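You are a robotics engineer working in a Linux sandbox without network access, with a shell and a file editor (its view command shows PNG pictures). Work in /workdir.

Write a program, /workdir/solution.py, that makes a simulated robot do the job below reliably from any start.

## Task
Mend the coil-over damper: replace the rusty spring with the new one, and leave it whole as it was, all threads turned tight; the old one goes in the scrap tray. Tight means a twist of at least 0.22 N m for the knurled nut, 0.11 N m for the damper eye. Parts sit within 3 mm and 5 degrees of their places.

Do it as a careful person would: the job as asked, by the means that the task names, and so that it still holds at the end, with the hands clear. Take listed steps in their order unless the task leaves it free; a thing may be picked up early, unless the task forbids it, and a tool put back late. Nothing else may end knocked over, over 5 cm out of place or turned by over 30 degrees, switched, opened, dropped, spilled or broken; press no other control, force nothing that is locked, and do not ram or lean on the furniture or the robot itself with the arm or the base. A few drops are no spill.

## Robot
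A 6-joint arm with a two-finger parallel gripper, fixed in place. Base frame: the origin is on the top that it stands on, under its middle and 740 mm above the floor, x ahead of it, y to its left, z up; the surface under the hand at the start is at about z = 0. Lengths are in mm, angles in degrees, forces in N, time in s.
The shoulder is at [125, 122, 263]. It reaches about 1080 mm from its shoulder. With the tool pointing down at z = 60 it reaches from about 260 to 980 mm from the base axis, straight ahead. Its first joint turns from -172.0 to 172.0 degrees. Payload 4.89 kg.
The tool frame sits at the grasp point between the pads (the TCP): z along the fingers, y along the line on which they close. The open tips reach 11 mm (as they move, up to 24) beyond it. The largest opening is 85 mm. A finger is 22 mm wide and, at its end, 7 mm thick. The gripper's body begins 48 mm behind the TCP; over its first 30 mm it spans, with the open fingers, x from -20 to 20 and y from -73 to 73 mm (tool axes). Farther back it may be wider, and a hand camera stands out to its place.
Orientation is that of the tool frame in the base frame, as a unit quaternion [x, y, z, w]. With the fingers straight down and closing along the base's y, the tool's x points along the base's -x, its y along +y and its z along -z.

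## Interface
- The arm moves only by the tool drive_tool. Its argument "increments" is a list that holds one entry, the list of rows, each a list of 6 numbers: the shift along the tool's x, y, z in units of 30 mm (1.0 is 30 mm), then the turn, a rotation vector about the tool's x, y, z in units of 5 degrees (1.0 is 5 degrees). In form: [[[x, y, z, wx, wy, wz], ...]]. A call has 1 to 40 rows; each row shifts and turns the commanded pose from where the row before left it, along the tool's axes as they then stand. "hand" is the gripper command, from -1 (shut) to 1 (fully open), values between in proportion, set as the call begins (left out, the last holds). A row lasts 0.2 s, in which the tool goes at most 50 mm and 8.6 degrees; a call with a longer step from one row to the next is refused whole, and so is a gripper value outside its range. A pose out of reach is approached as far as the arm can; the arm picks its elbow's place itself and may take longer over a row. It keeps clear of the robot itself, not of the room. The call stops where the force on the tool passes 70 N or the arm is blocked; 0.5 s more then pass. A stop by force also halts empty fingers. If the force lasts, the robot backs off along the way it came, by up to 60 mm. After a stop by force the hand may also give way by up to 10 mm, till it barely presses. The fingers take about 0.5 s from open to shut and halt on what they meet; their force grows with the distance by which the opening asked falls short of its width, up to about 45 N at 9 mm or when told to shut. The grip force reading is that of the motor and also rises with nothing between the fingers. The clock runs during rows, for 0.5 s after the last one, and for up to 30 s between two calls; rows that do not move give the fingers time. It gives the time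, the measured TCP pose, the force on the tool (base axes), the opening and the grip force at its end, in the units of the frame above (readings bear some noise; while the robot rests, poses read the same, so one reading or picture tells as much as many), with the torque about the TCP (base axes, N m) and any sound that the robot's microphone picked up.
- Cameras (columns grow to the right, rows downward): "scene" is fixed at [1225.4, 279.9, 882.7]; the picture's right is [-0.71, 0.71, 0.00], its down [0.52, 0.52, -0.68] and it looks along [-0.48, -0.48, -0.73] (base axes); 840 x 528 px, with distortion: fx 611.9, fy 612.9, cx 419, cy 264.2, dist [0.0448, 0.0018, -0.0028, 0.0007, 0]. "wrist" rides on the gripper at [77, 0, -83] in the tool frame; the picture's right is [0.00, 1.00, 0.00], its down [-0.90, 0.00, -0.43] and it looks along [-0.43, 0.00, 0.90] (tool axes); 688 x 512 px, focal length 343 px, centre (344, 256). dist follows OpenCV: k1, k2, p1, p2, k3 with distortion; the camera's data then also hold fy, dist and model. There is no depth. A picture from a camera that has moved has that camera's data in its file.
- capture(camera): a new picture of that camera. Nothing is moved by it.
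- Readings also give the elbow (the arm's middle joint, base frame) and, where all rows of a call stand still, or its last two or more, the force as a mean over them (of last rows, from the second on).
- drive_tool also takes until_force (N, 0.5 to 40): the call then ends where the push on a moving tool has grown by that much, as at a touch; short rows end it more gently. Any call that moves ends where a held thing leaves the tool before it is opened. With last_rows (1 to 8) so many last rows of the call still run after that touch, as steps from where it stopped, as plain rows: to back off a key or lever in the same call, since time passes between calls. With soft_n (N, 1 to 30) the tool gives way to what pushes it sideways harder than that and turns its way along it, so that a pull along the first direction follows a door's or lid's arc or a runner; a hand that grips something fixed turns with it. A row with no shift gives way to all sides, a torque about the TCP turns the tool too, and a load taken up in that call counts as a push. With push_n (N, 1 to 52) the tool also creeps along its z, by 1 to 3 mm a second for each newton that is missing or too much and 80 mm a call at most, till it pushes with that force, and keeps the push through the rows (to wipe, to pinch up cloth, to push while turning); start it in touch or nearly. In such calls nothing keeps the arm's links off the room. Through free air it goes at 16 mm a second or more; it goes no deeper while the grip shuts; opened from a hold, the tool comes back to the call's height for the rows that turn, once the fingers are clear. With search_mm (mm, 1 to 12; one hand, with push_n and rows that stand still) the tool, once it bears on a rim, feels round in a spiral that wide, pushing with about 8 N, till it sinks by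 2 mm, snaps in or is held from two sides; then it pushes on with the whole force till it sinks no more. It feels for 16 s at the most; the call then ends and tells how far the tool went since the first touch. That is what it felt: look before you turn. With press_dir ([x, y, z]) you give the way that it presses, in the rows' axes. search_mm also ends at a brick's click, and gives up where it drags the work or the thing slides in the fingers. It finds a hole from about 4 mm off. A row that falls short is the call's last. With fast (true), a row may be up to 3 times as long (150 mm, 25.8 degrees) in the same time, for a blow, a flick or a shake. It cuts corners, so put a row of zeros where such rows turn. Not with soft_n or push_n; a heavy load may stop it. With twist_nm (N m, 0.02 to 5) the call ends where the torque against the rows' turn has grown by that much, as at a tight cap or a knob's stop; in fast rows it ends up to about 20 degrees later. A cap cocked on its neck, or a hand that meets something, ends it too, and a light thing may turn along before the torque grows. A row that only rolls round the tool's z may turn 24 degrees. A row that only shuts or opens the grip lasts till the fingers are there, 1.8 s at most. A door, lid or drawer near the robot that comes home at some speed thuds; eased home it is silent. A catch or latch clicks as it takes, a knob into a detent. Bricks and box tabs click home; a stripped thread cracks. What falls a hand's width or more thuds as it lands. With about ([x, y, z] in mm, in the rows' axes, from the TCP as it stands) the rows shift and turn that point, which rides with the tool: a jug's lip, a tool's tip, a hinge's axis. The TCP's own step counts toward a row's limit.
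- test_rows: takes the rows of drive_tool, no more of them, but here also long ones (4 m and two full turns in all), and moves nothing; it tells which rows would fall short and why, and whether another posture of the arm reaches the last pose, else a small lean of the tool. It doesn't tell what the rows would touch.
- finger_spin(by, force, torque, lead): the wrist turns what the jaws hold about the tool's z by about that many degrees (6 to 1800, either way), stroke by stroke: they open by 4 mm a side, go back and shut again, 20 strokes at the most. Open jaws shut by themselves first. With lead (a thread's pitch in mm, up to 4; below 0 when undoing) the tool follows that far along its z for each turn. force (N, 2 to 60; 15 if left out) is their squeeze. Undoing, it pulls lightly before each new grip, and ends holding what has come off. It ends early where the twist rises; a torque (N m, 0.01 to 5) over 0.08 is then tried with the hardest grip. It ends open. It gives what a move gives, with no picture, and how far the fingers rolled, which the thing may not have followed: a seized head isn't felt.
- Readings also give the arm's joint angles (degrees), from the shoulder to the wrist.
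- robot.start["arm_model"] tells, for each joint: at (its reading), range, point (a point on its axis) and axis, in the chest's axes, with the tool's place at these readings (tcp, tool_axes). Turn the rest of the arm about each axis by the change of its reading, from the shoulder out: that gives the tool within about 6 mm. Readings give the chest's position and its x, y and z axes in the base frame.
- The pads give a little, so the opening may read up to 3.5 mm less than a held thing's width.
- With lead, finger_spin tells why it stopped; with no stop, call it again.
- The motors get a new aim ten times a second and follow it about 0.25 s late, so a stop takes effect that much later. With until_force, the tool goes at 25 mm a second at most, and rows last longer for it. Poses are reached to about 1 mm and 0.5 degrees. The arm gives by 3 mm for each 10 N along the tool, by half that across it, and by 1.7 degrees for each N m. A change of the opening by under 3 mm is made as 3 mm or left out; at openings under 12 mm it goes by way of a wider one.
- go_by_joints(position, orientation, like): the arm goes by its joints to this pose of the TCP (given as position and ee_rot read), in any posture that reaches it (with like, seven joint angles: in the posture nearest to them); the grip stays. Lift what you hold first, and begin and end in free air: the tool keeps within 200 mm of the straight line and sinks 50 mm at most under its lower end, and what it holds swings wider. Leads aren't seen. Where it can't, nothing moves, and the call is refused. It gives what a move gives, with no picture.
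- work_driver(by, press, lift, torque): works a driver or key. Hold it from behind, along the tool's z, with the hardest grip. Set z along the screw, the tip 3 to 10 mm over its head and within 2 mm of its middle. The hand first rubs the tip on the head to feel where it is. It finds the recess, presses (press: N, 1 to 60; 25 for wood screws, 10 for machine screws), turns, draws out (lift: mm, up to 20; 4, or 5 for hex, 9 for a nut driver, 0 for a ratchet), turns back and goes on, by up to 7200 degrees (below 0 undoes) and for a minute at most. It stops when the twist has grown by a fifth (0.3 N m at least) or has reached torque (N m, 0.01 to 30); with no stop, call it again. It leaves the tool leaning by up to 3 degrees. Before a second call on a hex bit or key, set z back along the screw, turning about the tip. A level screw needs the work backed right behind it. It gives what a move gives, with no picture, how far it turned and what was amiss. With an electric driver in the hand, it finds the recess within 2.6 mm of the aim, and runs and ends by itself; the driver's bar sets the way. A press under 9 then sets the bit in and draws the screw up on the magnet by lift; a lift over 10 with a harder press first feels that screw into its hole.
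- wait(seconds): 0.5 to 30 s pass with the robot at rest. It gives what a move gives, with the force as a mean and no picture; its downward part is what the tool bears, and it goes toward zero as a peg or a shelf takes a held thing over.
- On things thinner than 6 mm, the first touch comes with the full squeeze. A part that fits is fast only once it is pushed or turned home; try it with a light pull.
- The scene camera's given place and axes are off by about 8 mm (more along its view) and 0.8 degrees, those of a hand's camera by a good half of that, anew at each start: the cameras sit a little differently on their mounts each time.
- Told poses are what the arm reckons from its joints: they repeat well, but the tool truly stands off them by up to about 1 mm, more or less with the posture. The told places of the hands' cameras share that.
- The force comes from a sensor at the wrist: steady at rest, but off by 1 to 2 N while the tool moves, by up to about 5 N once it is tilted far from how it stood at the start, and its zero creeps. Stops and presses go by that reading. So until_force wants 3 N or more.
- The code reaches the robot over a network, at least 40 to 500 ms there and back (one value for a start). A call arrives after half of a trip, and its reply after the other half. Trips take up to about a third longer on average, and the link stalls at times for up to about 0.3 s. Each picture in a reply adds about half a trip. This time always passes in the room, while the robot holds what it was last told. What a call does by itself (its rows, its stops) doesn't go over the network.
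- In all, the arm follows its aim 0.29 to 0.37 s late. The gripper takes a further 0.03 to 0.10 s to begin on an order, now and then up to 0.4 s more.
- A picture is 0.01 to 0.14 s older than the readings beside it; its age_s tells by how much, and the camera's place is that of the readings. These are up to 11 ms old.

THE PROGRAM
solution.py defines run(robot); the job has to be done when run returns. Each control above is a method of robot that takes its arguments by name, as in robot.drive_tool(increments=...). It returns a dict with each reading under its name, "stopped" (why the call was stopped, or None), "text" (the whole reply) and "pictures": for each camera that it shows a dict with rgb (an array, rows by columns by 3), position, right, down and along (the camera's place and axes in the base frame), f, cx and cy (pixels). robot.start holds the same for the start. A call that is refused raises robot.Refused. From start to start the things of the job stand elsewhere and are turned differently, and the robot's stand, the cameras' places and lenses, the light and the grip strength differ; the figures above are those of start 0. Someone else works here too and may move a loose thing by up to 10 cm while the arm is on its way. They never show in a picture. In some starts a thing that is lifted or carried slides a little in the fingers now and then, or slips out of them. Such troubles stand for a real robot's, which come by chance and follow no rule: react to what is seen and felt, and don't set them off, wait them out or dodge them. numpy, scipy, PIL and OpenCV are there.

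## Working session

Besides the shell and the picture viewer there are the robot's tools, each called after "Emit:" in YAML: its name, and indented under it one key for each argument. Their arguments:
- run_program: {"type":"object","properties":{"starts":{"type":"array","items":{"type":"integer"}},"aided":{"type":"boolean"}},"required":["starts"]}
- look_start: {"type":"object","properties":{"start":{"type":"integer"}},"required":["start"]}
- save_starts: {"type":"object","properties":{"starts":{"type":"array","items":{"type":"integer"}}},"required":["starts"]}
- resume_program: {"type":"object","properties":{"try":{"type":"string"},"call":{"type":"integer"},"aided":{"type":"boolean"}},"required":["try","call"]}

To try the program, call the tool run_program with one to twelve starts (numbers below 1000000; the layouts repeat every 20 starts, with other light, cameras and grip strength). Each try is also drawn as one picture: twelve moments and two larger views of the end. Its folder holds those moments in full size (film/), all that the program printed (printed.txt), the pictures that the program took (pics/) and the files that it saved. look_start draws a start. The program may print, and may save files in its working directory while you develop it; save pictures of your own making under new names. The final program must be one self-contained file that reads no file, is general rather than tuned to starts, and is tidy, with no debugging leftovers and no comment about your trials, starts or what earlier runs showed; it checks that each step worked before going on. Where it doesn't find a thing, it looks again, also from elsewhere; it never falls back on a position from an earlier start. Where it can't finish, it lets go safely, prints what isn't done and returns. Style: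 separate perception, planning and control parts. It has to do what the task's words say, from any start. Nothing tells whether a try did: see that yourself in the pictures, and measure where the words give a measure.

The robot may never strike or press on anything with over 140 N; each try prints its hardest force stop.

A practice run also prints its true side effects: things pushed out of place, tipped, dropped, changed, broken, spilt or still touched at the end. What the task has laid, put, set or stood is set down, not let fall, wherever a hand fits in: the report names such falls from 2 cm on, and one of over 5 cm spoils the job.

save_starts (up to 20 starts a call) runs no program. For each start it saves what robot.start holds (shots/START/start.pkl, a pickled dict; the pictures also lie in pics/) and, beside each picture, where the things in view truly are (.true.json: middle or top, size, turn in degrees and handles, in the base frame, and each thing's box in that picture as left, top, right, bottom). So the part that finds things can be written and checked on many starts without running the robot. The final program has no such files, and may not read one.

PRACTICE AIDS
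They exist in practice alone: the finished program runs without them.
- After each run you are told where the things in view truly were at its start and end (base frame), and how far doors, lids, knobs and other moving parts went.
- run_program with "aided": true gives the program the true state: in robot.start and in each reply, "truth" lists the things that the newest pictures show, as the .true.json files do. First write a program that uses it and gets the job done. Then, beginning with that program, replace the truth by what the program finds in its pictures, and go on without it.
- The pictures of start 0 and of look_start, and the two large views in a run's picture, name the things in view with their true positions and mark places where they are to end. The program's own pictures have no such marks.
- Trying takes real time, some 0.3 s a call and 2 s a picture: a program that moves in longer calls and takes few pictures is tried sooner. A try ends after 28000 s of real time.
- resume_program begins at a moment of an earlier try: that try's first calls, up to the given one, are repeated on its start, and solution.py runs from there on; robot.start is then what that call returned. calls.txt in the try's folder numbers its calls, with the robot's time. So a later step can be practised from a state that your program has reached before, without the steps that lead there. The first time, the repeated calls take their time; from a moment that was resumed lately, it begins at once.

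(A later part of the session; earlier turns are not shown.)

```bash
cd /workdir && ls dev runs | head -120 && wc -l dev/main.py && sed -n 1,420p dev/main.py
```

```text
dev:
aided1.py
build.sh
col.py
col2.py
drops.py
e1.py
e2.py
e3.py
e4.py
e5.py
e6.py
flip.py
hooks.py
lib0.py
main.py
main_v1.py
main_v2.py
main_v3.py
main_v4.py
mont.py
p1_geom.py
p2_vision.py
pm.py
rect.py
t1.py
t10.py
t11.py
t12.py
t13.py
t14.py
t15.py
t16.py
t17.py
t18.py
t2.py
t3.py
t4.py
t5.py
t6.py
t7.py
t8.py
t9.py
t_geom.py
tq.py

runs:
002_start0
003_start0
004_start0
005_start0
006_start0
007_start0
008_start0
009_start1
009_start15
009_start2
009_start4
009_start8
009_start9
010_start0
010_start1
010_start8
011_start0
011_start1
011_start15
011_start8
012_start17
012_start2
012_start3
012_start4
012_start5
012_start6
012_start7
012_start9
013_start10
013_start11
013_start12
013_start13
013_start14
013_start17
013_start3
013_start5
014_start20
014_start21
014_start22
014_start23
014_start24
014_start25
014_start26
014_start27
014_start28
014_start29
014_start36
014_start38
015_start30
015_start31
015_start32
015_start33
015_start34
015_start35
015_start37
015_start39
015_start47
015_start48
015_start49
015_start56
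016_start40
016_start41
016_start42
016_start43
016_start44
016_start45
016_start46
016_start54
016_start55
016_start57
016_start58
016_start59
017_start46
1531 dev/main.py
"""Mend a coil-over damper: swap its rusty spring for the new one and put the old one in the scrap tray.

The eye, the nut and the retainer come off and are parked on the bench; the springs are swapped; the
three parts go back on and the threads are turned tight. Things are found by fitting their outlines to
the pictures. Poses are 4 x 4 matrices in the base frame; lengths are in mm, angles in degrees.
"""
import itertools
import math
from dataclasses import dataclass
from functools import cached_property, lru_cache

import cv2
import numpy as np
from numpy.linalg import inv, norm
from scipy.spatial import ConvexHull
from scipy.spatial.transform import Rotation


class Setback(Exception):
    """A step did not go as it should."""


class Stuck(Setback):
    """A part lies where the hand cannot get at it."""


# ======================================================================================================
# Geometry
# ======================================================================================================

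def frame(point=(0, 0, 0), turn=(0, 0, 0)):
    """The pose with this origin, turned by this rotation vector."""
    pose = np.eye(4)
    pose[:3, :3] = cv2.Rodrigues(np.radians(np.array(turn, float)))[0]
    pose[:3, 3] = point
    return pose


def spin(angle):
    return frame(turn=(0, 0, angle))


def pitch(angle):
    return frame(turn=(0, angle, 0))


def rise(height):
    return frame((0, 0, height))


def nudge(pose, pivot, shift, turn):
    """The pose shifted, and turned about a point."""
    return frame(np.add(pivot, shift), turn) @ frame(np.negative(pivot)) @ pose


def turn_of(pose):
    return Rotation.from_matrix(pose[:3, :3]).as_rotvec(degrees=True)


def apply(pose, points):
    return np.asarray(points) @ pose[:3, :3].T + pose[:3, 3]


def heading(vector):
    return math.degrees(math.atan2(vector[1], vector[0]))


def tilt(pose):
    return math.degrees(math.acos(np.clip(pose[2, 2], -1, 1)))


def wrap(angle, period=360):
    return (angle + period / 2) % period - period / 2


def circle(count):
    angles = np.arange(count) * 2 * np.pi / count
    return np.stack([np.cos(angles), np.sin(angles)], 1)


def box(x, y, z):
    return np.array(list(itertools.product(x, y, z)), float)


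def drum(radius, low, high, bevel=0.0, sides=40):
    rings = {(radius, low + bevel), (radius, high - bevel), (radius - bevel, low), (radius - bevel, high)}
    return np.array([[*(r * way), z] for r, z in sorted(rings) for way in circle(sides)])


def posture(point, yaw, lean=(0, 0)):
    """A tool pose: fingers down, turned by yaw, then swung toward the level direction lean by its length."""
    return frame(point, (lean[1], -lean[0], 0)) @ spin(yaw) @ pitch(180)


def angles(tool):
    """Yaw and lean of a tool pose; the yaw is counted on from the middle of the wrist's range."""
    lean = tool[:2, 2] / max(norm(tool[:2, 2]), 1e-9) * (180 - tilt(tool))
    level = frame(turn=(-lean[1], lean[0], 0)) @ tool
    middle = easy_yaw(apply(tool, (0, 0, -240)))
    return middle + wrap(heading(level[:, 1]) - 90 - middle), lean


def easy_yaw(point):
    """The yaw at which the last joint is about in the middle of its range, with the wrist over this point."""
    return heading(point) - 11


def glide(start, end, step=25):
    """Tool poses from start (left out) to end, each within one row of the one before."""
    (yaw, lean), (end_yaw, end_lean) = angles(start), angles(end)
    shift, turn, swing = end[:3, 3] - start[:3, 3], end_yaw - yaw, end_lean - lean
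    count = max(1, math.ceil(norm(shift) / step), math.ceil((abs(turn) + norm(swing)) / 8))
    return [posture(start[:3, 3] + part * shift, yaw + part * turn, lean + part * swing)
            for part in np.arange(1, count + 1) / count]


class Solid:
    """A body made of convex pieces, each given by its corners."""

    def __init__(self, *pieces, colour=None):
        self.colour = colour
        self.pieces = pieces
        self.corners = np.vstack(pieces)
        self.middle = (self.corners.min(0) + self.corners.max(0)) / 2
        self.radius = norm(self.corners - self.middle, axis=1).max()
        self.planes = [np.unique(ConvexHull(piece).equations.round(4), axis=0) for piece in pieces]

    @cached_property
    def skin(self):
        """Points spread over the surface."""
        mix = np.array([(a, b, 16 - a - b) for a in range(17) for b in range(17 - a)]) / 16
        points = np.vstack([self.corners] + [(mix @ piece[ConvexHull(piece).simplices]).reshape(-1, 3)
                                             for piece in self.pieces])
        return points[np.unique(np.round(points / 9), axis=0, return_index=True)[1]]

    def heights(self, pose):
        z = apply(pose, self.corners)[:, 2]
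        return z.min(), z.max()

    def distance(self, pose, points):
        """How far at least points lie outside the body; negative inside."""
        local = apply(inv(pose), points)
        gaps = norm(local - self.middle, axis=1) - self.radius
        near = gaps < 100
        gaps[near] = np.min([(local[near] @ p[:, :3].T + p[:, 3]).max(1) for p in self.planes], 0)
        return gaps

    def hides(self, pose, eye, points):
        """Which of the lines from the eye to the points pass through the body."""
        eye, points = apply(inv(pose), eye), apply(inv(pose), points)
        hidden = np.zeros(len(points), bool)
        for planes in self.planes:
            speed = (points - eye) @ planes[:, :3].T + 1e-9
            when = -(planes[:, :3] @ eye + planes[:, 3]) / speed
            hidden |= np.where(speed < 0, when, 0).max(1) < np.where(speed > 0, when, 1).min(1).clip(max=1)
        return hidden


# ======================================================================================================
# Shapes and sizes of the things and of the hand. A thing's frame has its origin at its foot, z up.
# ======================================================================================================

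UPRIGHT = [spin(yaw) for yaw in range(0, 360, 15)]


@dataclass(frozen=True)
class Thread:
    pitch: float
    turns: float
    torque: float       # to tighten with, N m
    slack: float = 0    # by this angle it is tight before its last turn is full


@dataclass(frozen=True, eq=False)
class Part:
    name: str
    solid: Solid
    seat: float         # height of its foot on the damper
    widths: tuple       # across its y and its x
    stations: tuple     # heights at which it can be gripped; the first is the usual one
    bites: tuple        # how far the fingertips reach past a station: from above and from the side
    likeness: float     # the share of its outline that has to fit for it to count as seen
    symmetric: bool = False     # its two ends look alike
    thread: Thread = None

    @property
    def round(self):
        return self.widths[0] == self.widths[1]

    @property
    def flip(self):
        """The change of pose that turns it upside down in its place."""
        return nudge(np.eye(4), self.solid.middle, 0, (180, 0, 0))

    def grasp(self, turn=0, swing=0, station=None):
        """A tool pose in the part's frame, and the width between the pads."""
        width = self.widths[round(turn / 90) % 2]
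        return (rise(station or self.stations[0]) @ spin(turn) @ pitch(180 + swing)
                @ rise(self.bites[abs(swing) > 40] - tip_reach(width))), width

    def resting(self, turn):
        pose = turn @ frame(-self.solid.middle)
        return rise(-self.solid.heights(pose)[0]) @ pose

    @cached_property
    def rests(self):
        """The ways it can lie on the bench: upright, on its side and upside down."""
        upright = [spin(yaw) for yaw in range(0, 1 if self.round else 180, 15)]
        lying = [self.resting(spin(yaw) @ pitch(90) @ spin(90)) for yaw in range(0, 360, 15)]
        return [upright, lying] + [[self.flip]] * (self.round and not self.symmetric)

    @cached_property
    def lying(self):
        return [rest @ spin(side) for rest in self.rests[1] for side in (0, 180)]


EYE_RING = apply(frame((0, 0, 28.2), (90, 0, 0)), drum(14.4, -5.9, 5.9, 1))
EYE = Part('damper eye', Solid(drum(9, 0, 16, 0.8), EYE_RING, colour='brass'),
           seat=173, widths=(16, 29), stations=(28,), bites=(10, 10), likeness=0.35, thread=Thread(1.25, 4, 0.18, 5))
NUT = Part('knurled nut', Solid(drum(16.5, 0, 10), colour='red'), symmetric=True,
           seat=162, widths=(33, 33), stations=(5, 11), bites=(3.2, 3.2), likeness=0.55, thread=Thread(1.5, 6, 0.38))
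RETAINER = Part('spring retainer', Solid(drum(27, 6, 16, 0.7), drum(17, 0, 6), colour='blue'),
                seat=146, widths=(53, 53), stations=(11, 17), bites=(5, 5), likeness=0.6)
OLD_SPRING, NEW_SPRING = (Part(name, Solid(drum(24.8, 0, 90, 0.7), colour=colour), symmetric=True,
                               seat=62, widths=(50, 50), stations=(75, 50), bites=(11, 19), likeness=0.4)
                          for name, colour in (('rusty spring', 'rust'), ('new spring', 'yellow')))

SPACER = Solid(drum(22, 0, 15), colour='blue')
ROD_TOP, FOOT_TOP = 182, 12
DAMPER = Solid(box((-50, 50), (-40, 40), (0, FOOT_TOP)), drum(18, 0, 50, sides=12), drum(31, 50, 61, sides=12),
               drum(16, 61, 143, sides=12), drum(6, 143, ROD_TOP, sides=12))
TRAY_FLOOR, TRAY_RIM = 4, 40
TRAY_OUTLINE = Solid(np.vstack([drum(10, 2, 39, sides=16) + corner for corner in box((-75, 75), (-60, 60), [0])]),
                     colour='red')
TRAY = Solid(*(box((79 * way, 85 * way), (-70, 70), (0, 40)) for way in (1, -1)),
             *(box((-85, 85), (64 * way, 70 * way), (0, 40)) for way in (1, -1)))
LEAFLET_FACE = apply(frame(turn=(28, 0, 0)), box((-212, 212), (-1, 0), (0, 303)))
LEAFLET_OUTLINE = Solid(LEAFLET_FACE, colour='not bench')
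LEAFLET = Solid(np.vstack([LEAFLET_FACE, box((-212, 212), [-215], [0])]))


def tip_reach(gap):
    """How far the fingertips, which swing on links, reach past the TCP at this opening."""
    return 57 * math.sqrt(1 - (0.63 - (85 - gap) / 114) ** 2) - 33


@lru_cache(None)
def fingers(gap):
    tip, side = tip_reach(gap), gap / 2
    pad = np.vstack([box((-11, 11), (side, side + 8), (tip - 38, tip)),
                     box((-8, 8), [side + 14], (tip - 45, tip - 18))])
    link = np.vstack([box((-14, 14), (side + 4, side + 32), (tip - 52, tip - 39)),
                      box((-20, 20), (10, side / 2 + 52), [-62])])
    return Solid(*(piece * (1, way, 1) for piece in (pad, link) for way in (1, -1)))


HAND = Solid(box((-20, 20), (-73, 73), (-78, -48)), drum(42, -170, -78, sides=16),
             np.vstack([box((58, 100), (-23, 23), (-112, -73)), box([30], (-15, 15), (-135, -105))]))
CAMERA = (77, 0, -83)
LINK_RADIUS = 48
SAG = 25    # room to leave under a load, which may slide in the fingers


# ======================================================================================================
# Perception
# ======================================================================================================

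# Hue, least and greatest saturation of each colour, once a picture is balanced on the bench top.
COLOURS = {'red': (-3, 0.35, 9), 'rust': (-42, 0.25, 1.1), 'yellow': (-82, 0.4, 9), 'brass': (-68, -0.06, 0.62),
           'blue': (135, 0.42, 9), 'bench': (135, 0.1, 0.42), 'white': (135, -0.25, 0.1)}
BENCH_TINT = (-0.15, 0.15)


def ramp(value, width):
    return np.clip(0.5 + value / width, 0, 1)


def sample(image, pixels):
    """Image values at places given as rows x columns x 2."""
    pixels = np.clip(pixels, -1e4, 1e4).astype(np.float32)
    return cv2.remap(image, pixels, None, cv2.INTER_LINEAR, borderMode=cv2.BORDER_REPLICATE)


class View:
    """A picture with its camera. Screens are (solid, pose) of bodies right in front of the camera."""

    def __init__(self, picture, screens=(), mount=np.eye(4)):
        self.told = np.eye(4)
        self.told[:3] = np.transpose([picture[key] for key in ('right', 'down', 'along', 'position')])
        self.pose = self.told @ mount
        self.screens = list(screens)
        self.focal = np.array([picture['f'], picture.get('fy', picture['f'])])
        self.centre = np.array([picture['cx'], picture['cy']])
        self.lens = picture.get('dist', np.zeros(5))
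        self.rgb = cv2.GaussianBlur(picture['rgb'].astype(np.float32), (0, 0), 0.7)
        light = np.log(self.rgb + 8)
        self.tint = light[..., [0, 2]] - light[..., 1:2]
        bench = (np.abs(self.tint[..., 1] - self.tint[..., 0] - 0.38) < 0.23) & (self.rgb[..., 1] > 55)
        if bench.mean() > 0.02:
            self.tint += BENCH_TINT - np.median(self.tint[bench], 0)
        self.brightness = light[..., 1] - np.median(light[..., 1][bench] if bench.any() else light)
        self.shares = {}
        self.open = np.pad(np.ones(np.array(bench.shape) - 4, np.float32), 2)
        for solid, pose in self.screens:
            for piece in solid.pieces:
                cv2.fillConvexPoly(self.open, cv2.convexHull(self.project(apply(pose, piece)).astype(np.int32)), 0)

    def share(self, colour):
        """How well each pixel has this colour, from 0 to 1."""
        if colour == 'not bench':
            return 1 - self.share('bench')
        if colour not in self.shares:
            hue, least, most = COLOURS[colour]
            along, across = np.moveaxis(self.tint @ spin(hue)[:2, :2].astype(np.float32), -1, 0)
            share = (ramp(along - least, 0.1 + 0.3 * abs(least)) * ramp(most - along, 0.1)
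                     * ramp(0.12 + 0.2 * np.abs(along) - np.abs(across), 0.1))
            if colour in ('white', 'bench', 'brass'):
                share *= ramp(self.brightness + (0.1 if colour == 'white' else 0.9), 0.3)
            self.shares[colour] = share.astype(np.float32)
        return self.shares[colour]

    def project(self, points, camera=None):
        local = apply(inv(self.pose if camera is None else camera), points)
        flat = local[..., :2] / np.maximum(local[..., 2:], 1)
        k1, k2, p1, p2, _ = self.lens
        if k1:
            x, y = flat[..., 0], flat[..., 1]
            r2 = np.minimum(x * x + y * y, 2)
            flat = flat * (1 + k1 * r2 + k2 * r2 * r2)[..., None] + np.stack(
                [2 * p1 * x * y + p2 * (r2 + 2 * x * x), 2 * p2 * x * y + p1 * (r2 + 2 * y * y)], -1)
        return flat * self.focal + self.centre

    def shows(self, points, screens=()):
        """Which points lie in the picture with nothing known in front of them."""
        seen = (np.abs(self.project(points) - self.centre) < self.centre - 4).all(-1)
        for solid, pose in [*self.screens, *screens]:
            seen[seen] = ~solid.hides(pose, self.pose[:3, 3], points[seen])
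        return seen

    def amid_bench(self, points):
        """Which points the picture shows with mostly bare bench round them."""
        around = cv2.blur(self.share('bench'), (81, 81))
        u, v = self.project(points).clip(0, np.array(around.shape[::-1]) - 1).astype(int).T
        return self.shows(points) & (around[v, u] > 0.6)


def contrast(view, solid, poses, screens):
    """For many poses at once: how much more of its colour lies just inside a body's outline than just
    outside it, summed over the part of the outline that is in view, and how large that part is."""
    ways = circle(24).astype(np.float32)
    corners = solid.corners[::1 + 2 * (len(solid.corners) // 72)]
    middles = poses[:, :3, :3] @ solid.middle + poses[:, :3, 3]
    centres = view.project(middles).astype(np.float32)
    pixels = view.project(corners @ poses[:, :3, :3].swapaxes(1, 2) + poses[:, None, :3, 3]).astype(np.float32)
    support = ((pixels - centres[:, None]) @ ways.T).max(1)
    radii = (support[:, None] / (ways @ ways.T).clip(1e-3)).min(2)
    rings = [centres[:, None] + (size * radii + extra)[..., None] * ways
             for size, extra in ((0.75, 0), (0.9, 0), (1.08, 1), (1.25, 2))]
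    deep, inside, outside, far = (sample(view.share(solid.colour), ring) for ring in rings)
    seen = sample(view.open, rings[1]) * sample(view.open, rings[2])
    rays = middles - view.pose[:3, 3]
    fronts = middles - solid.radius * rays / norm(rays, axis=1, keepdims=True)
    for screen, pose in screens:
        seen[screen.hides(pose, view.pose[:3, 3], fronts)] = 0
    return ((deep + inside - outside - far) / 2 * seen).mean(1), seen.mean(1)


def hunt(views, group, poses, screens=(), least=0.25, doubt=0.25):
    """Of many poses for a group of (solid, pose in the group), the one that suits the pictures best, or None.
    The greater the doubt, the more it counts against a pose that little of it is in view."""
    solid, offset = group[0]
    middles = poses[:, :3, :3] @ apply(offset, solid.middle) + poses[:, :3, 3]
    likely = np.zeros(len(poses), bool)
    for view in views:
        size = int(1.5 * solid.radius * view.focal[0] / np.median(norm(middles - view.pose[:3, 3], axis=1))) + 1
        blurred = cv2.blur(view.share(solid.colour) * view.open, (size, size))
        u, v = view.project(middles).clip(0, np.array(blurred.shape[::-1]) - 1).astype(int).T
        likely |= blurred[v, u] > 0.12
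    poses, best = poses[likely], None
    for batch in (poses[first:first + 4000] for first in range(0, len(poses), 4000)):
        total, seen = np.sum([contrast(view, solid, batch @ offset, screens)
                              for view in views for solid, offset in group], 0) / len(group)
        scores = total / (seen + doubt * len(views))
        if scores.max() > least:
            best, least = batch[scores.argmax()], scores.max()
    return best


def grid(centre, radius, step):
    """The points of a round grid on the bench."""
    line = np.arange(-radius, radius + 1.0, step)
    points = np.stack(np.meshgrid(line, line, [0]), -1).reshape(-1, 3)
    return points[norm(points, axis=1) <= radius] + (*centre[:2], 0)


def scatter(points, rests):
    """Each of these resting poses at each of the points."""
    poses = np.repeat(np.array(rests)[None], len(points), 0)
    poses[..., :3, 3] += points[:, None]
    return poses.reshape(-1, 4, 4)


def outline(view, solid, pose, screens):
    """Visible points of a body's outline: in its own frame, in the picture, and their outward normals."""
    points, normals, eye = [], [], view.pose[:3, 3]
    for piece in solid.pieces:
        pixels = view.project(apply(pose, piece))
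        ring = cv2.convexHull(pixels.astype(np.float32), returnPoints=False)[:, 0]
        lengths = norm(pixels[np.roll(ring, -1)] - pixels[ring], axis=1)
        ends = np.cumsum(lengths)
        steps = np.linspace(0, ends[-1], int(np.clip(ends[-1] / 3, 16, 160)), endpoint=False)
        side = np.searchsorted(ends, steps, 'right')
        first, second = ring[side], np.roll(ring, -1)[side]
        back = ((ends[side] - steps) / lengths[side])[:, None]
        found = piece[first] * back + piece[second] * (1 - back)
        normal = (pixels[second] - pixels[first])[:, ::-1] * (1, -1) / lengths[side, None]
        rays = apply(pose, found) + 0.8 * normal @ view.pose[:3, :2].T - eye
        keep = view.shows(eye + 0.985 * rays, screens) & ~solid.hides(pose, eye, eye + 2 * rays)
        points.append(found[keep])
        normals.append(normal[keep])
```

```bash
cd /workdir && sed -n 420,960p dev/main.py
```

```text
        normals.append(normal[keep])
    points = np.vstack(points)
    return points, view.project(apply(pose, points)), np.vstack(normals)


def find_edges(view, colour, pixels, normals, reach):
    """Where the colour ends along each normal, within reach (pixels), and how clear that edge is (0 to 1)."""
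    offsets = np.arange(-reach - 3, reach + 3.1, 0.5)
    lines = pixels[:, None] + offsets[:, None] * normals[:, None]
    total, rgb = np.cumsum(sample(view.share(colour), lines), 1), sample(view.rgb, lines)
    drop = ((total[:, 4:-8] - total[:, :-12]) - (total[:, 11:-1] - total[:, 7:-5])).clip(0) / 4
    step = norm(rgb[:, 7:-5] - rgb[:, 5:-7], axis=-1)
    best = (drop * np.sqrt(step)).argmax(1)
    weights = (step * (np.abs(np.arange(step.shape[1]) - best[:, None]) <= 2)) ** 3 + 1e-9
    shifts = weights @ offsets[6:-6] / weights.sum(1)
    return pixels + shifts[:, None] * normals, drop[np.arange(len(best)), best]


def refine(views, model, spread, screens=(), reaches=(10, 6, 3, 2)):
    """Fit outlines to pictures. model(x) gives a list of (solid, pose) and the camera's mount (None keeps it);
    x starts at 0 and is expected within spread. Returns x and the share of outline that lies on clear edges."""
    spread = np.array(spread, float)
    x = np.zeros(len(spread))

    def misses(x):
        bodies, mount = model(x)
        return np.concatenate([
            ((view.project(apply(bodies[index][1], points), None if mount is None else view.told @ mount) - edges)
             * normals).sum(1) for view, index, points, normals, edges, _ in matches])

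    for reach in reaches:
        bodies, mount = model(x)
        matches = []
        for view, (index, (solid, pose)) in itertools.product(views, enumerate(bodies)):
            if mount is not None:
                view.pose = view.told @ mount
            points, pixels, normals = outline(view, solid, pose, [*screens, *bodies[:index], *bodies[index + 1:]])
            if len(points) > 5:
                matches.append((view, index, points, normals, *find_edges(view, solid.colour, pixels, normals, reach)))
        if not matches:
            return x, 0.0
        clear = np.concatenate([match[-1] for match in matches])
        for _ in range(3):
            miss = misses(x)
            slopes = np.array([(misses(x + 1e-3 * step) - miss) / 1e-3 for step in np.diag(spread)])
            weighted = slopes * 0.25 * clear ** 2 / (1 + (miss / (0.25 * reach)) ** 2)
            x = x - spread * np.linalg.solve(weighted @ slopes.T + np.eye(len(x)), weighted @ miss + x / spread)
    return x, float(np.mean((np.abs(misses(x)) < 1.5) & (clear > 0.25)))


def settle(views, solid, guess, screens=(), spread=(5, 5, 0, 0, 0, 10), reaches=(14, 10, 6, 3, 2)):
    """A body's fitted pose and how well it fits; spread is the freedom in shift and turn along the base's axes."""
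    def moved(x):
        return nudge(guess, apply(guess, solid.middle), x[:3], x[3:])

    x, quality = refine(views, lambda x: ([(solid, moved(x))], None), np.add(spread, 1e-3), screens, reaches)
    return moved(x), quality


def find_damper(views):
    """Roughly where the assembled damper stands, or None."""
    group = [(part.solid, rise(part.seat)) for part in (RETAINER, NUT, OLD_SPRING)]
    return hunt(views, group, scatter(grid((0, 0), 1050, 5), [np.eye(4)]), least=0.18)


def calibrate(views, damper):
    """From views all round the damper: its pose (x along the eye), the hand camera's true mount, and the fit."""
    def fit(yaw, reaches):
        def model(x):
            pose = frame(damper[:3, 3] + (x[0], x[1], 0), (0, 0, yaw + x[2]))
            return [(part.solid, pose @ rise(part.seat)) for part in (RETAINER, EYE)], frame(x[3:6], x[6:])

        x, quality = refine(views, model, (5, 5, 20, 4, 4, 6, 0.5, 0.5, 0.5), reaches=reaches)
        bodies, mount = model(x)
        return bodies[0][1] @ rise(-RETAINER.seat), mount, quality

    best = max((fit(yaw, (30, 20, 12, 8, 5, 3, 2, 2)) for yaw in range(0, 180, 30)), key=lambda result: result[2])
    for view in views:
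        view.pose = view.told @ best[1]
    return best


def fit_leaflet(views, guess, screens):
    return settle(views, LEAFLET_OUTLINE, guess, screens, (20, 20, 0, 0, 0, 5), (25, 25, 16, 10, 6, 3))


def find_leaflet(overview, views, near, screens):
    group = [(Solid(LEAFLET_FACE, colour='white'), np.eye(4)), (LEAFLET_OUTLINE, np.eye(4))]
    poses = scatter(grid(near, 520, 20), [spin(yaw) for yaw in range(0, 360, 8)])
    guess = hunt([overview, *views], group, poses, least=0.12, doubt=1)
    if guess is not None:
        pose, quality = fit_leaflet(views, guess, screens)
        if quality > 0.3:
            return pose


def fit_tray(views, guess, screens):
    return settle(views, TRAY_OUTLINE, guess, screens, (10, 10, 0, 0, 0, 8), (25, 16, 10, 6, 3))


def find_tray(views, near, radius, screens, least=0.3):
    guess = hunt(views, [(TRAY_OUTLINE, np.eye(4))], scatter(grid(near, radius, 12), UPRIGHT[:12]))
    if guess is not None:
        pose, quality = fit_tray(views, guess, screens)
        if quality > least:
            return pose


def find_body(views, solid, choices, screens):
    """The best fit to a body among several sets of poses: (pose, quality), or (None, 0)."""
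    guesses = [hunt(views, [(solid, np.eye(4))], poses, screens) for poses in choices if len(poses)]
    fits = [settle(views, solid, guess, screens) for guess in guesses if guess is not None]
    return max(fits, key=lambda fit: fit[1], default=(None, 0))


def loosen(views, solid, fit, screens, freedom):
    """A fit freed in height and tilt, as of a thing that leans on another, if that is clearly better."""
    free = settle(views, solid, fit[0], screens, (5, 5, freedom / 2, *[freedom] * 3), (20, 14, 10, 6, 4, 3, 2))
    return free if free[1] > fit[1] + 0.15 else fit


def measure_hold(view, part, tool, hold):
    """The pose of a held part in the tool frame. It may have slid and swung between the pads, and if it has
    slid far, to the very fingertips, it may hang askew as well."""
    def slid(start, x):
        return nudge(start, (0, 0, 12), x[:3], (x[4], x[3], 0))

    def fit(start, askew):
        x, quality = refine([view], lambda x: ([(part.solid, tool @ slid(start, x))], None), (4, 0.3, 4, 3, askew),
                            reaches=(24, 14, 8, 5, 3, 2))
        return slid(start, x), quality

    near, quality = fit(hold, 0.05)
    if quality > 0.33:
        return near
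    slides = itertools.product(range(-16, 17, 4), [0], range(-8, 29, 4), range(-24, 25, 6), (-6, 0, 6))
    guess = hunt([view], [(part.solid, np.eye(4))], np.array([tool @ slid(hold, x) for x in slides]))
    far, far_quality = (hold, 0) if guess is None else fit(inv(tool) @ guess, 4)
    return far if far_quality > max(0.3, quality + 0.15) else hold


def bare_bench(views, centre, screens):
    """Points of a grid on the bench, and how far the bare top reaches round each."""
    line = np.arange(-450, 451, 10)
    points = box(line, line, [0]) + (*centre[:2], 0)
    seen = np.array([view.shows(points, screens) for view in views])
    shares = np.array([sample(view.share('bench'), view.project(points)[None])[0] for view in views])
    bare = ((shares * seen).sum(0) > 0.5 * seen.sum(0)).reshape(len(line), -1).astype(np.uint8)
    bare = cv2.morphologyEx(bare, cv2.MORPH_CLOSE, np.ones((2, 2), np.uint8))
    return points, 10 * cv2.distanceTransform(np.pad(bare, 1), cv2.DIST_L2, 5)[1:-1, 1:-1].ravel()


# ======================================================================================================
# Planning
# ======================================================================================================

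ANY_SWING = range(-135, 136, 15)    # angles between the tool and the axis of a gripped part


class World:
    """What is known of the bench. Things are kept as name or Part: (solid, pose)."""

    def __init__(self):
        self.things = {}
        self.bench = None

    def put(self, part, pose):
        self.things[part] = part.solid, pose

    def pose(self, key):
        return self.things[key][1] if key in self.things else None

    def bodies(self, *left_out):
        return [body for key, body in self.things.items() if key not in left_out]

    def room(self, points, *left_out):
        """How far each point is from the nearest thing."""
        return np.min([solid.distance(pose, points) for solid, pose in self.bodies(*left_out)], 0)

    def bare(self, point):
        """How far the bare bench reaches round a point."""
        points, bare = self.bench
        return bare[norm(points[:, :2] - point[:2], axis=1).argmin()]

    def places(self, part, centre, radius, step):
        """Sets of poses that a part may have come to round a point, upright ones first, and on the rod."""
        points = grid(centre, radius, step)
        for key, size, height in (('tray', (85, 70), TRAY_FLOOR), ('damper', (50, 40), FOOT_TOP)):
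            points[(np.abs(apply(inv(self.pose(key)), points)[:, :2]) < size).all(1), 2] = height
        points = points[(self.room(points + (0, 0, 8), part) > 3) & (norm(points, axis=1) > 300)]
        on_rod = [self.pose('damper') @ rise(height) @ rest
                  for height in np.arange(part.seat, ROD_TOP + 1, 2) for rest in part.rests[0]]
        return [scatter(points, rests) for rests in part.rests] + [np.array(on_rod)]

    def on_rod(self, pose):
        return norm(pose[:2, 3] - self.pose('damper')[:2, 3]) < 10 and pose[2, 3] > 40 and tilt(pose) < 25

    def mounted(self, part):
        return part in self.things and self.on_rod(self.pose(part))

    def damper_keys(self):
        return ['damper'] + [key for key in self.things if self.mounted(key)]

    def in_tray(self, part, pose):
        middle = apply(inv(self.pose('tray')) @ pose, part.solid.middle)
        return (np.abs(middle[:2]) < (65, 50)).all() and part.solid.heights(pose)[0] < 15

    def tray_goals(self, part):
        """Poses for a part in the tray, upright ones and those near its middle first."""
        tray = self.pose('tray')
        return [tray @ frame(spot) @ rest for rests in (UPRIGHT, part.lying)
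                for spot in box((0, -25, 25), [0], [TRAY_FLOOR]) for rest in rests]

    def bench_goals(self, part, rests, reach, near=None):
        """Poses for a part on the bare bench, with this much room round them, near a pose or else the damper."""
        near = self.pose('damper') if near is None else near
        points, bare = self.bench
        room = self.room(points + (0, 0, 10), part)
        cost = (norm(points[:, :2] - near[:2, 3], axis=1) + 0.5 * np.abs(norm(points, axis=1) - 650)
                + 5 * (reach - np.minimum(room, bare + 25)).clip(0) + 1e6 * (np.minimum(room, bare) < 50))
        spots = []
        while len(spots) < 4 and cost.min() < 1e6:
            spots.append(points[cost.argmin()])
            cost[norm(points - spots[-1], axis=1) < 70] = 1e6
        if not spots:
            raise Setback('there is no free place on the bench')
        return [frame(spot) @ rest for spot in spots for rest in rests]

    def block(self, point):
        points, bare = self.bench
        bare[norm(points[:, :2] - point[:2], axis=1) < 80] = 0


class Kinematics:
    """The arm's build, to tell whether tool poses are in reach and where the links then are."""

    def __init__(self, start):
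        model = start['arm_model']
        points, across = np.array(model['point']), np.array(model['axis'][1])
        self.shoulder = points[0] + start['chest position']
        self.upper_arm, self.forearm = (norm(np.cross(points[b] - points[a], across)) for a, b in ((1, 3), (3, 4)))
        self.side, self.wrist_side = (points[5] - points[0]) @ across, (points[5] - points[4]) @ across
        along = np.array(model['tool_axes'][2])
        self.length = (model['tcp'] - points[5]) @ along
        self.neck = norm(model['tcp'] - self.length * along - points[5])

    def wrists(self, tools):
        """For many tool poses: the three corners of the wrist, and whether the arm gets there."""
        along = tools[:, :3, 2]
        centre = tools[:, :3, 3] - self.length * along
        x, y, _ = (centre - self.shoulder).T
        swing = np.arctan2(y, x) - np.arcsin(np.minimum(1, self.side / np.hypot(x, y)))
        across = np.stack([-np.sin(swing), np.cos(swing), 0 * swing], 1)
        neck = np.cross(across, along)
        neck /= norm(neck, axis=1, keepdims=True)
        corner = centre + self.neck * neck
        span = norm(corner - self.side * across - self.shoulder, axis=1)
        rolled = (neck * tools[:, :3, 0]).sum(1) < math.cos(math.radians(169))
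        reached = (span < self.upper_arm + self.forearm - 12) & (np.hypot(x, y) > 270) & ~rolled
        return corner - self.wrist_side * across, corner, centre, reached

    def links(self, tool):
        """Points along the forearm and wrist with the tool at this pose, or None if it is out of reach."""
        *corners, reached = (values[0] for values in self.wrists(tool[None]))
        if not reached:
            return None
        line = corners[0] - self.shoulder
        span = norm(line)
        ahead = min((span ** 2 + self.upper_arm ** 2 - self.forearm ** 2) / (2 * span), self.upper_arm)
        up = np.cross(line, np.cross((0, 0, 1), line))
        elbow = self.shoulder + ahead * line / span + math.sqrt(self.upper_arm ** 2 - ahead ** 2) * up / norm(up)
        chain = np.array([elbow, *corners, apply(tool, (0, 0, -150))])
        return np.linspace(chain[:-1], chain[1:], 8).reshape(-1, 3)


@dataclass
class Plan:
    tool: np.ndarray    # where the tool grips
    gap: float          # its opening on the way there
    width: float        # its opening on the part
    hold: np.ndarray    # the part's pose in the tool frame


class Planner:
    """Chooses grasps and ways that keep the hand, its load and the arm clear of the known things."""

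    def __init__(self, world, kinematics):
        self.world, self.kinematics = world, kinematics
        self.balked = []

    def clearance(self, tool, gap, load=None, left_out=()):
        """Least distance to the known things, and least height over the bench; both negative out of reach."""
        links = self.kinematics.links(tool)
        if links is None:
            return -1, -1
        points = [apply(tool, HAND.skin), apply(tool, fingers(round(gap)).skin)]
        if load:
            points += [apply(rise(-sag) @ tool @ load[1], load[0].solid.skin) for sag in (0, SAG)]
        points = np.vstack([*points, links])
        thickness = np.r_[np.zeros(len(points) - len(links)), np.full(len(links), LINK_RADIUS + 0.0)]
        gaps = [(solid.distance(pose, points) - thickness).min() for solid, pose in self.world.bodies(*left_out)]
        return min(gaps, default=999), (points[:, 2] - 1.2 * thickness).min()

    def ladder(self, tool):
        """Tool poses from this one upward, drawn in toward the base where the arm's reach ends."""
        rungs, inward = [tool], -tool[:2, 3] / norm(tool[:2, 3])
        while len(rungs) < 2 or rungs[-1][2, 3] < 415:
            tries = np.array([frame((*(way * inward), 25)) @ rungs[-1] for way in range(0, 41, 5)])
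            reached = self.kinematics.wrists(tries)[-1]
            if not reached.any():
                break
            rungs.append(tries[reached.argmax()])
        return rungs

    def route(self, start, goal, gap, load):
        """Tool poses that lead up, across and down to the goal, no higher than need be, or None."""
        def clear(tool):
            room, height = self.clearance(tool, gap, load)
            return room > 10 and height > 20

        def climbs(end):
            rungs = self.ladder(end)
            free = [clear(rung) for rung in rungs] + [False]
            first = int(np.argmax(free))
            return [rungs[:last + 1] for last in range(first, free.index(False, first))]

        pairs = itertools.product(climbs(start), climbs(goal))
        for up, down in sorted(pairs, key=lambda pair: len(pair[0]) + len(pair[1])):
            across = glide(up[-1], down[-1], 20)
            if all(clear(across[index]) for index in np.argsort(np.arange(len(across)) * 0.618 % 1)):
                return up[1:] + glide(up[-1], down[-1]) + down[-2::-1]
        return None

    def vantages(self, point):
        """Tool poses from which the hand camera has a clear sight of a point, near and upright ones first."""
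        leans = [(size, heading(point) + side) for size in (25, 45) for side in (0, 40, -40)]
        options = itertools.product((110, 170, 240, 320), [(0, 0), *leans], (0, 90), (0, 70, -70, 140, -140))
        for height, (size, way), short, turn in sorted(options, key=lambda option: option[0] + 4 * option[1][0]):
            tool = posture(point, easy_yaw(point) + turn, size * spin(way)[:2, 0]) @ frame((short, 0, -height))
            camera = apply(tool, CAMERA)
            aside = point + 0.1 * (camera - point) + box((-12, 12), (-12, 12), [0])
            if (short < 0.5 * height and min(self.clearance(tool, 85)) > 20
                    and not any(solid.hides(pose, camera, aside).any() for solid, pose in self.world.bodies())):
                yield tool

    def vantage_pair(self, point):
        """Two vantages with lines of sight well apart, or as many as there are."""
        def sight(tool):
            return apply(tool, CAMERA) - point

        def merit(tool):
            return norm(np.cross(sight(tool), sight(tools[0]))) / norm(sight(tool)) ** 2

        tools = list(itertools.islice(self.vantages(point), 10))
        return [max(tools[1:], key=merit), tools[0]] if len(tools) > 1 else tools

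    def strain(self, part, pose, tool, gap):
        """How awkward it is to have the tool at a part in this pose; infinite where it can't be."""
        left_out = [part] + (self.world.damper_keys() if self.world.on_rod(pose) else [])
        room, height = self.clearance(tool, gap, left_out=left_out)
        above = min(self.clearance(rise(lift) @ tool, gap, left_out=left_out)[0] for lift in (25, 55, 85))
        if min(room, above) < 3 or height < 1.2:
            return math.inf
        return 2 * max(0, 22 - room) + 40 * sum(norm(other[:3, 3] - tool[:3, 3]) < 15
                                                and abs(other[:3, 1] @ tool[:3, 1]) > 0.9 for other in self.balked)

    def grasps(self, part, pose, swings):
        """Ways to grip a part with the closing line about level: (tool, width, the part's pose, cost)."""
        ends = [pose] + [pose @ part.flip] * (part.symmetric and not part.thread)
        floor = part.solid.heights(pose)[0]
        for end, turn, swing, station in itertools.product(ends, range(0, 360, 15 if part.round else 90),
                                                           swings, part.stations):
            grasp, width = part.grasp(turn, swing, station)
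            tool = end @ grasp
            usual = station == part.stations[0]
            if tilt(tool) > 119 and abs(tool[2, 1]) < 0.25 and (usual or abs(swing) > 25):
                tool = rise(max(0, floor + 1.8 - fingers(width).heights(tool)[0])) @ tool
                yield tool, width, end @ spin(turn - 90) if part.round else end, 15 * (not usual)

    def effort(self, tools):
        """For many tool poses: how far they are from hanging straight down; infinite where they can't be had."""
        wrists = tools[:, :2, 3] - 240 * tools[:, :2, 2]
        yaws = np.degrees(np.arctan2(-tools[:, 0, 1], tools[:, 1, 1]) - np.arctan2(wrists[:, 1], wrists[:, 0]))
        leans = np.degrees(np.arccos(np.clip(-tools[:, 2, 2], -1, 1)))
        barred = (leans > 66) | (np.abs(tools[:, 2, 1]) > 0.3) | ~self.kinematics.wrists(tools)[-1]
        return np.where(barred, np.inf, 0.08 * np.abs(wrap(yaws + 11)) + leans + leans ** 2 / 200)

    def destination(self, part, hold, width, goals):
        """The easiest of these poses for a held part (earlier ones are preferred) and its cost, or None."""
        tools = np.array(goals) @ inv(hold)
        costs = self.effort(tools) + np.linspace(0, 10, len(goals))
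        best, least = None, math.inf
        for index in np.argsort(costs)[:40]:
            if costs[index] >= least:
                break
            cost = costs[index] + self.strain(part, goals[index], tools[index], min(85, width + 16))
            if cost < least:
                best, least = goals[index], cost
        return best, least

    def transfer(self, part, goals, swings, current):
        """The easiest Plan that takes a part from where it is to one of the goals, or None.

        With no swing allowed, as for threads, the tool stays on the part's axis and grips across its y."""
        options = []
        for tool, width, pose, cost in self.grasps(part, self.world.pose(part), swings):
            if any(swings) or width == part.widths[0]:
                cost += self.effort(tool[None])[0] + 0.04 * norm(turn_of(tool @ inv(current)))
                options.append((cost + self.effort(np.array(goals) @ inv(pose) @ tool).min(), cost, tool, width, pose))
        best, least = None, math.inf
        for bound, cost, tool, width, pose in sorted(options, key=lambda option: option[0]):
            if bound >= least:
                break
            strain, gap = min((self.strain(part, pose, tool, gap) + narrow, gap)
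                              for gap, narrow in ((min(85, width + 26), 0), (width + 11, 25)))
            if bound + strain < least:
                total = cost + strain + self.destination(part, inv(tool) @ pose, width, goals)[1]
                if total < least:
                    best, least = Plan(tool, gap, width, inv(tool) @ pose), total
        return best

    def drag(self, part):
        """A tool pose with the shut fingertips on a part, and a shift that draws it into the open; or None."""
        def room(shift):
            return self.world.room(skin + shift, part).min()

        def cost(shift):
            end = middle + shift
            return 0.7 * max(800, norm(end[:2])) - min(60, room(shift)) - min(80, self.world.bare(end))

        pose = self.world.pose(part)
        skin, middle = apply(pose, part.solid.skin), apply(pose, part.solid.middle)
        shifts = [shift for shift in np.pad(50 * circle(16), ((0, 0), (0, 1)))
                  if min(room(share * shift) for share in (0.2, 0.5, 1)) > min(room(0), 3) - 1]
        top = (*middle[:2], skin[:, 2].max())
        tools = np.array([posture(top, yaw, lean) @ rise(-tip_reach(0)) for yaw in range(0, 360, 30)
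                          for lean in np.vstack([(0, 0), *(size * circle(8) for size in (15, 30, 45, 60))])])
        tools = [tool for tool in tools[np.argsort(self.effort(tools))] if self.strain(part, pose, tool, 0) < math.inf]
        for shift, tool in itertools.product(sorted(shifts, key=cost)[:5], tools):
            if all(self.strain(part, pose, frame(share * shift) @ tool, 0) < math.inf for share in (0.3, 0.6, 1)):
                return tool, shift
        return None


# ======================================================================================================
# Control
# ======================================================================================================

class Arm:
    """Drives the robot by poses. It keeps track of the commanded pose, since the rows are steps from that."""

    STILL = [0.0] * 6
    WRIST_RANGE = 162
    GIVE = 0.3  # mm for each newton along the tool

    def __init__(self, robot):
        self.robot, self.state = robot, robot.start
        self.aim, self.readings = self.pose, 1
        self.width = None       # opening on what is held
        self.idle_twist = 0.0   # what the torque sensor reads with nothing touched

    @property
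    def pose(self):
        return frame(self.state['position'], Rotation.from_quat(self.state['ee_rot']).as_rotvec(degrees=True))

    @property
    def gap(self):
        return float(np.clip(self.state['finger_gap'], 0, 85))

    @property
    def lift_force(self):
        return self.state.get('mean force', self.state['wrist_force'])[2]

    @property
    def twist(self):
        return self.state['ft_torque'][2] - self.idle_twist

    def tare(self):
        """With nothing touched: follow the creeping zero of the torque sensor."""
        self.idle_twist += self.twist / 4

    def yaw_limits(self):
        middle = angles(self.pose)[0] + self.state['joint angles'][-1]
        return middle - self.WRIST_RANGE, middle + self.WRIST_RANGE

    def send(self, rows, **options):
        """Run rows; False if they were cut short."""
        for first in range(0, len(rows), 40):
            batch = np.round(rows[first:first + 40], 5)
            self.state = self.robot.drive_tool(increments=[batch.tolist()], **options)
            done = not self.state['stopped'] and 'out of reach' not in self.state['text']
            if done and 'push_n' not in options:
                for row in batch:
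                    self.aim = self.aim @ frame(row[:3] * 30, row[3:] * 5)
            else:
                self.aim, self.readings = self.pose, 1
            if self.width and self.gap < self.width - 6:
                self.width = None
                raise Setback('the part slipped out of the fingers')
            if not done:
                return False
        return True

    def follow(self, poses, still=0, **options):
        steps = [inv(before) @ after for before, after in zip([self.aim, *poses], poses)]
        rows = [[*(step[:3, 3] / 30), *(turn_of(step) / 5)] for step in steps]
        return self.send(rows + [self.STILL] * still, **options)

    def fly(self, poses, **options):
        """Follow poses through free air, where the measured pose also tells about the commanded one."""
        if not self.follow(poses, still=1, **options):
            raise Setback('the arm was stopped on its way')
        self.readings += 1
        gain, error = max(0.15, 1 / self.readings), inv(self.aim) @ self.pose
        self.aim = self.aim @ frame(gain * error[:3, 3], gain * turn_of(error))

    def feel(self, goal, step=3, force=4):
        """Go slowly toward a pose; True if something was touched on the way."""
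        return not self.follow(glide(self.aim, goal, step), still=1, until_force=force)

    def lift(self, height, step=10, still=0):
        return self.follow(glide(self.aim, rise(height) @ self.aim, step), still)

    def bear(self, force):
        """Sink or rise in small steps, by 4 mm at most, till the tool bears down with about this force."""
        way = 1 if self.lift_force > force else -1
        for _ in range(8):
            self.lift(0.5 * way, still=3)
            if way * (force - self.lift_force) > 0:
                break
        self.aim = rise(self.pose[2, 3] - self.GIVE * force - self.aim[2, 3]) @ self.aim

    def roll(self, angle, step=23, still=0, **options):
        """Turn about the tool's own axis, anticlockwise as seen from above."""
        count = max(1, math.ceil(abs(angle) / step))
        return self.send([[0, 0, 0, 0, 0, -angle / count / 5]] * count + [self.STILL] * still, **options)

    def search(self, radius, force):
        self.send([self.STILL] * 5, push_n=force, search_mm=radius,
                  press_dir=(-self.aim[2, :3]).round(3).tolist())
```

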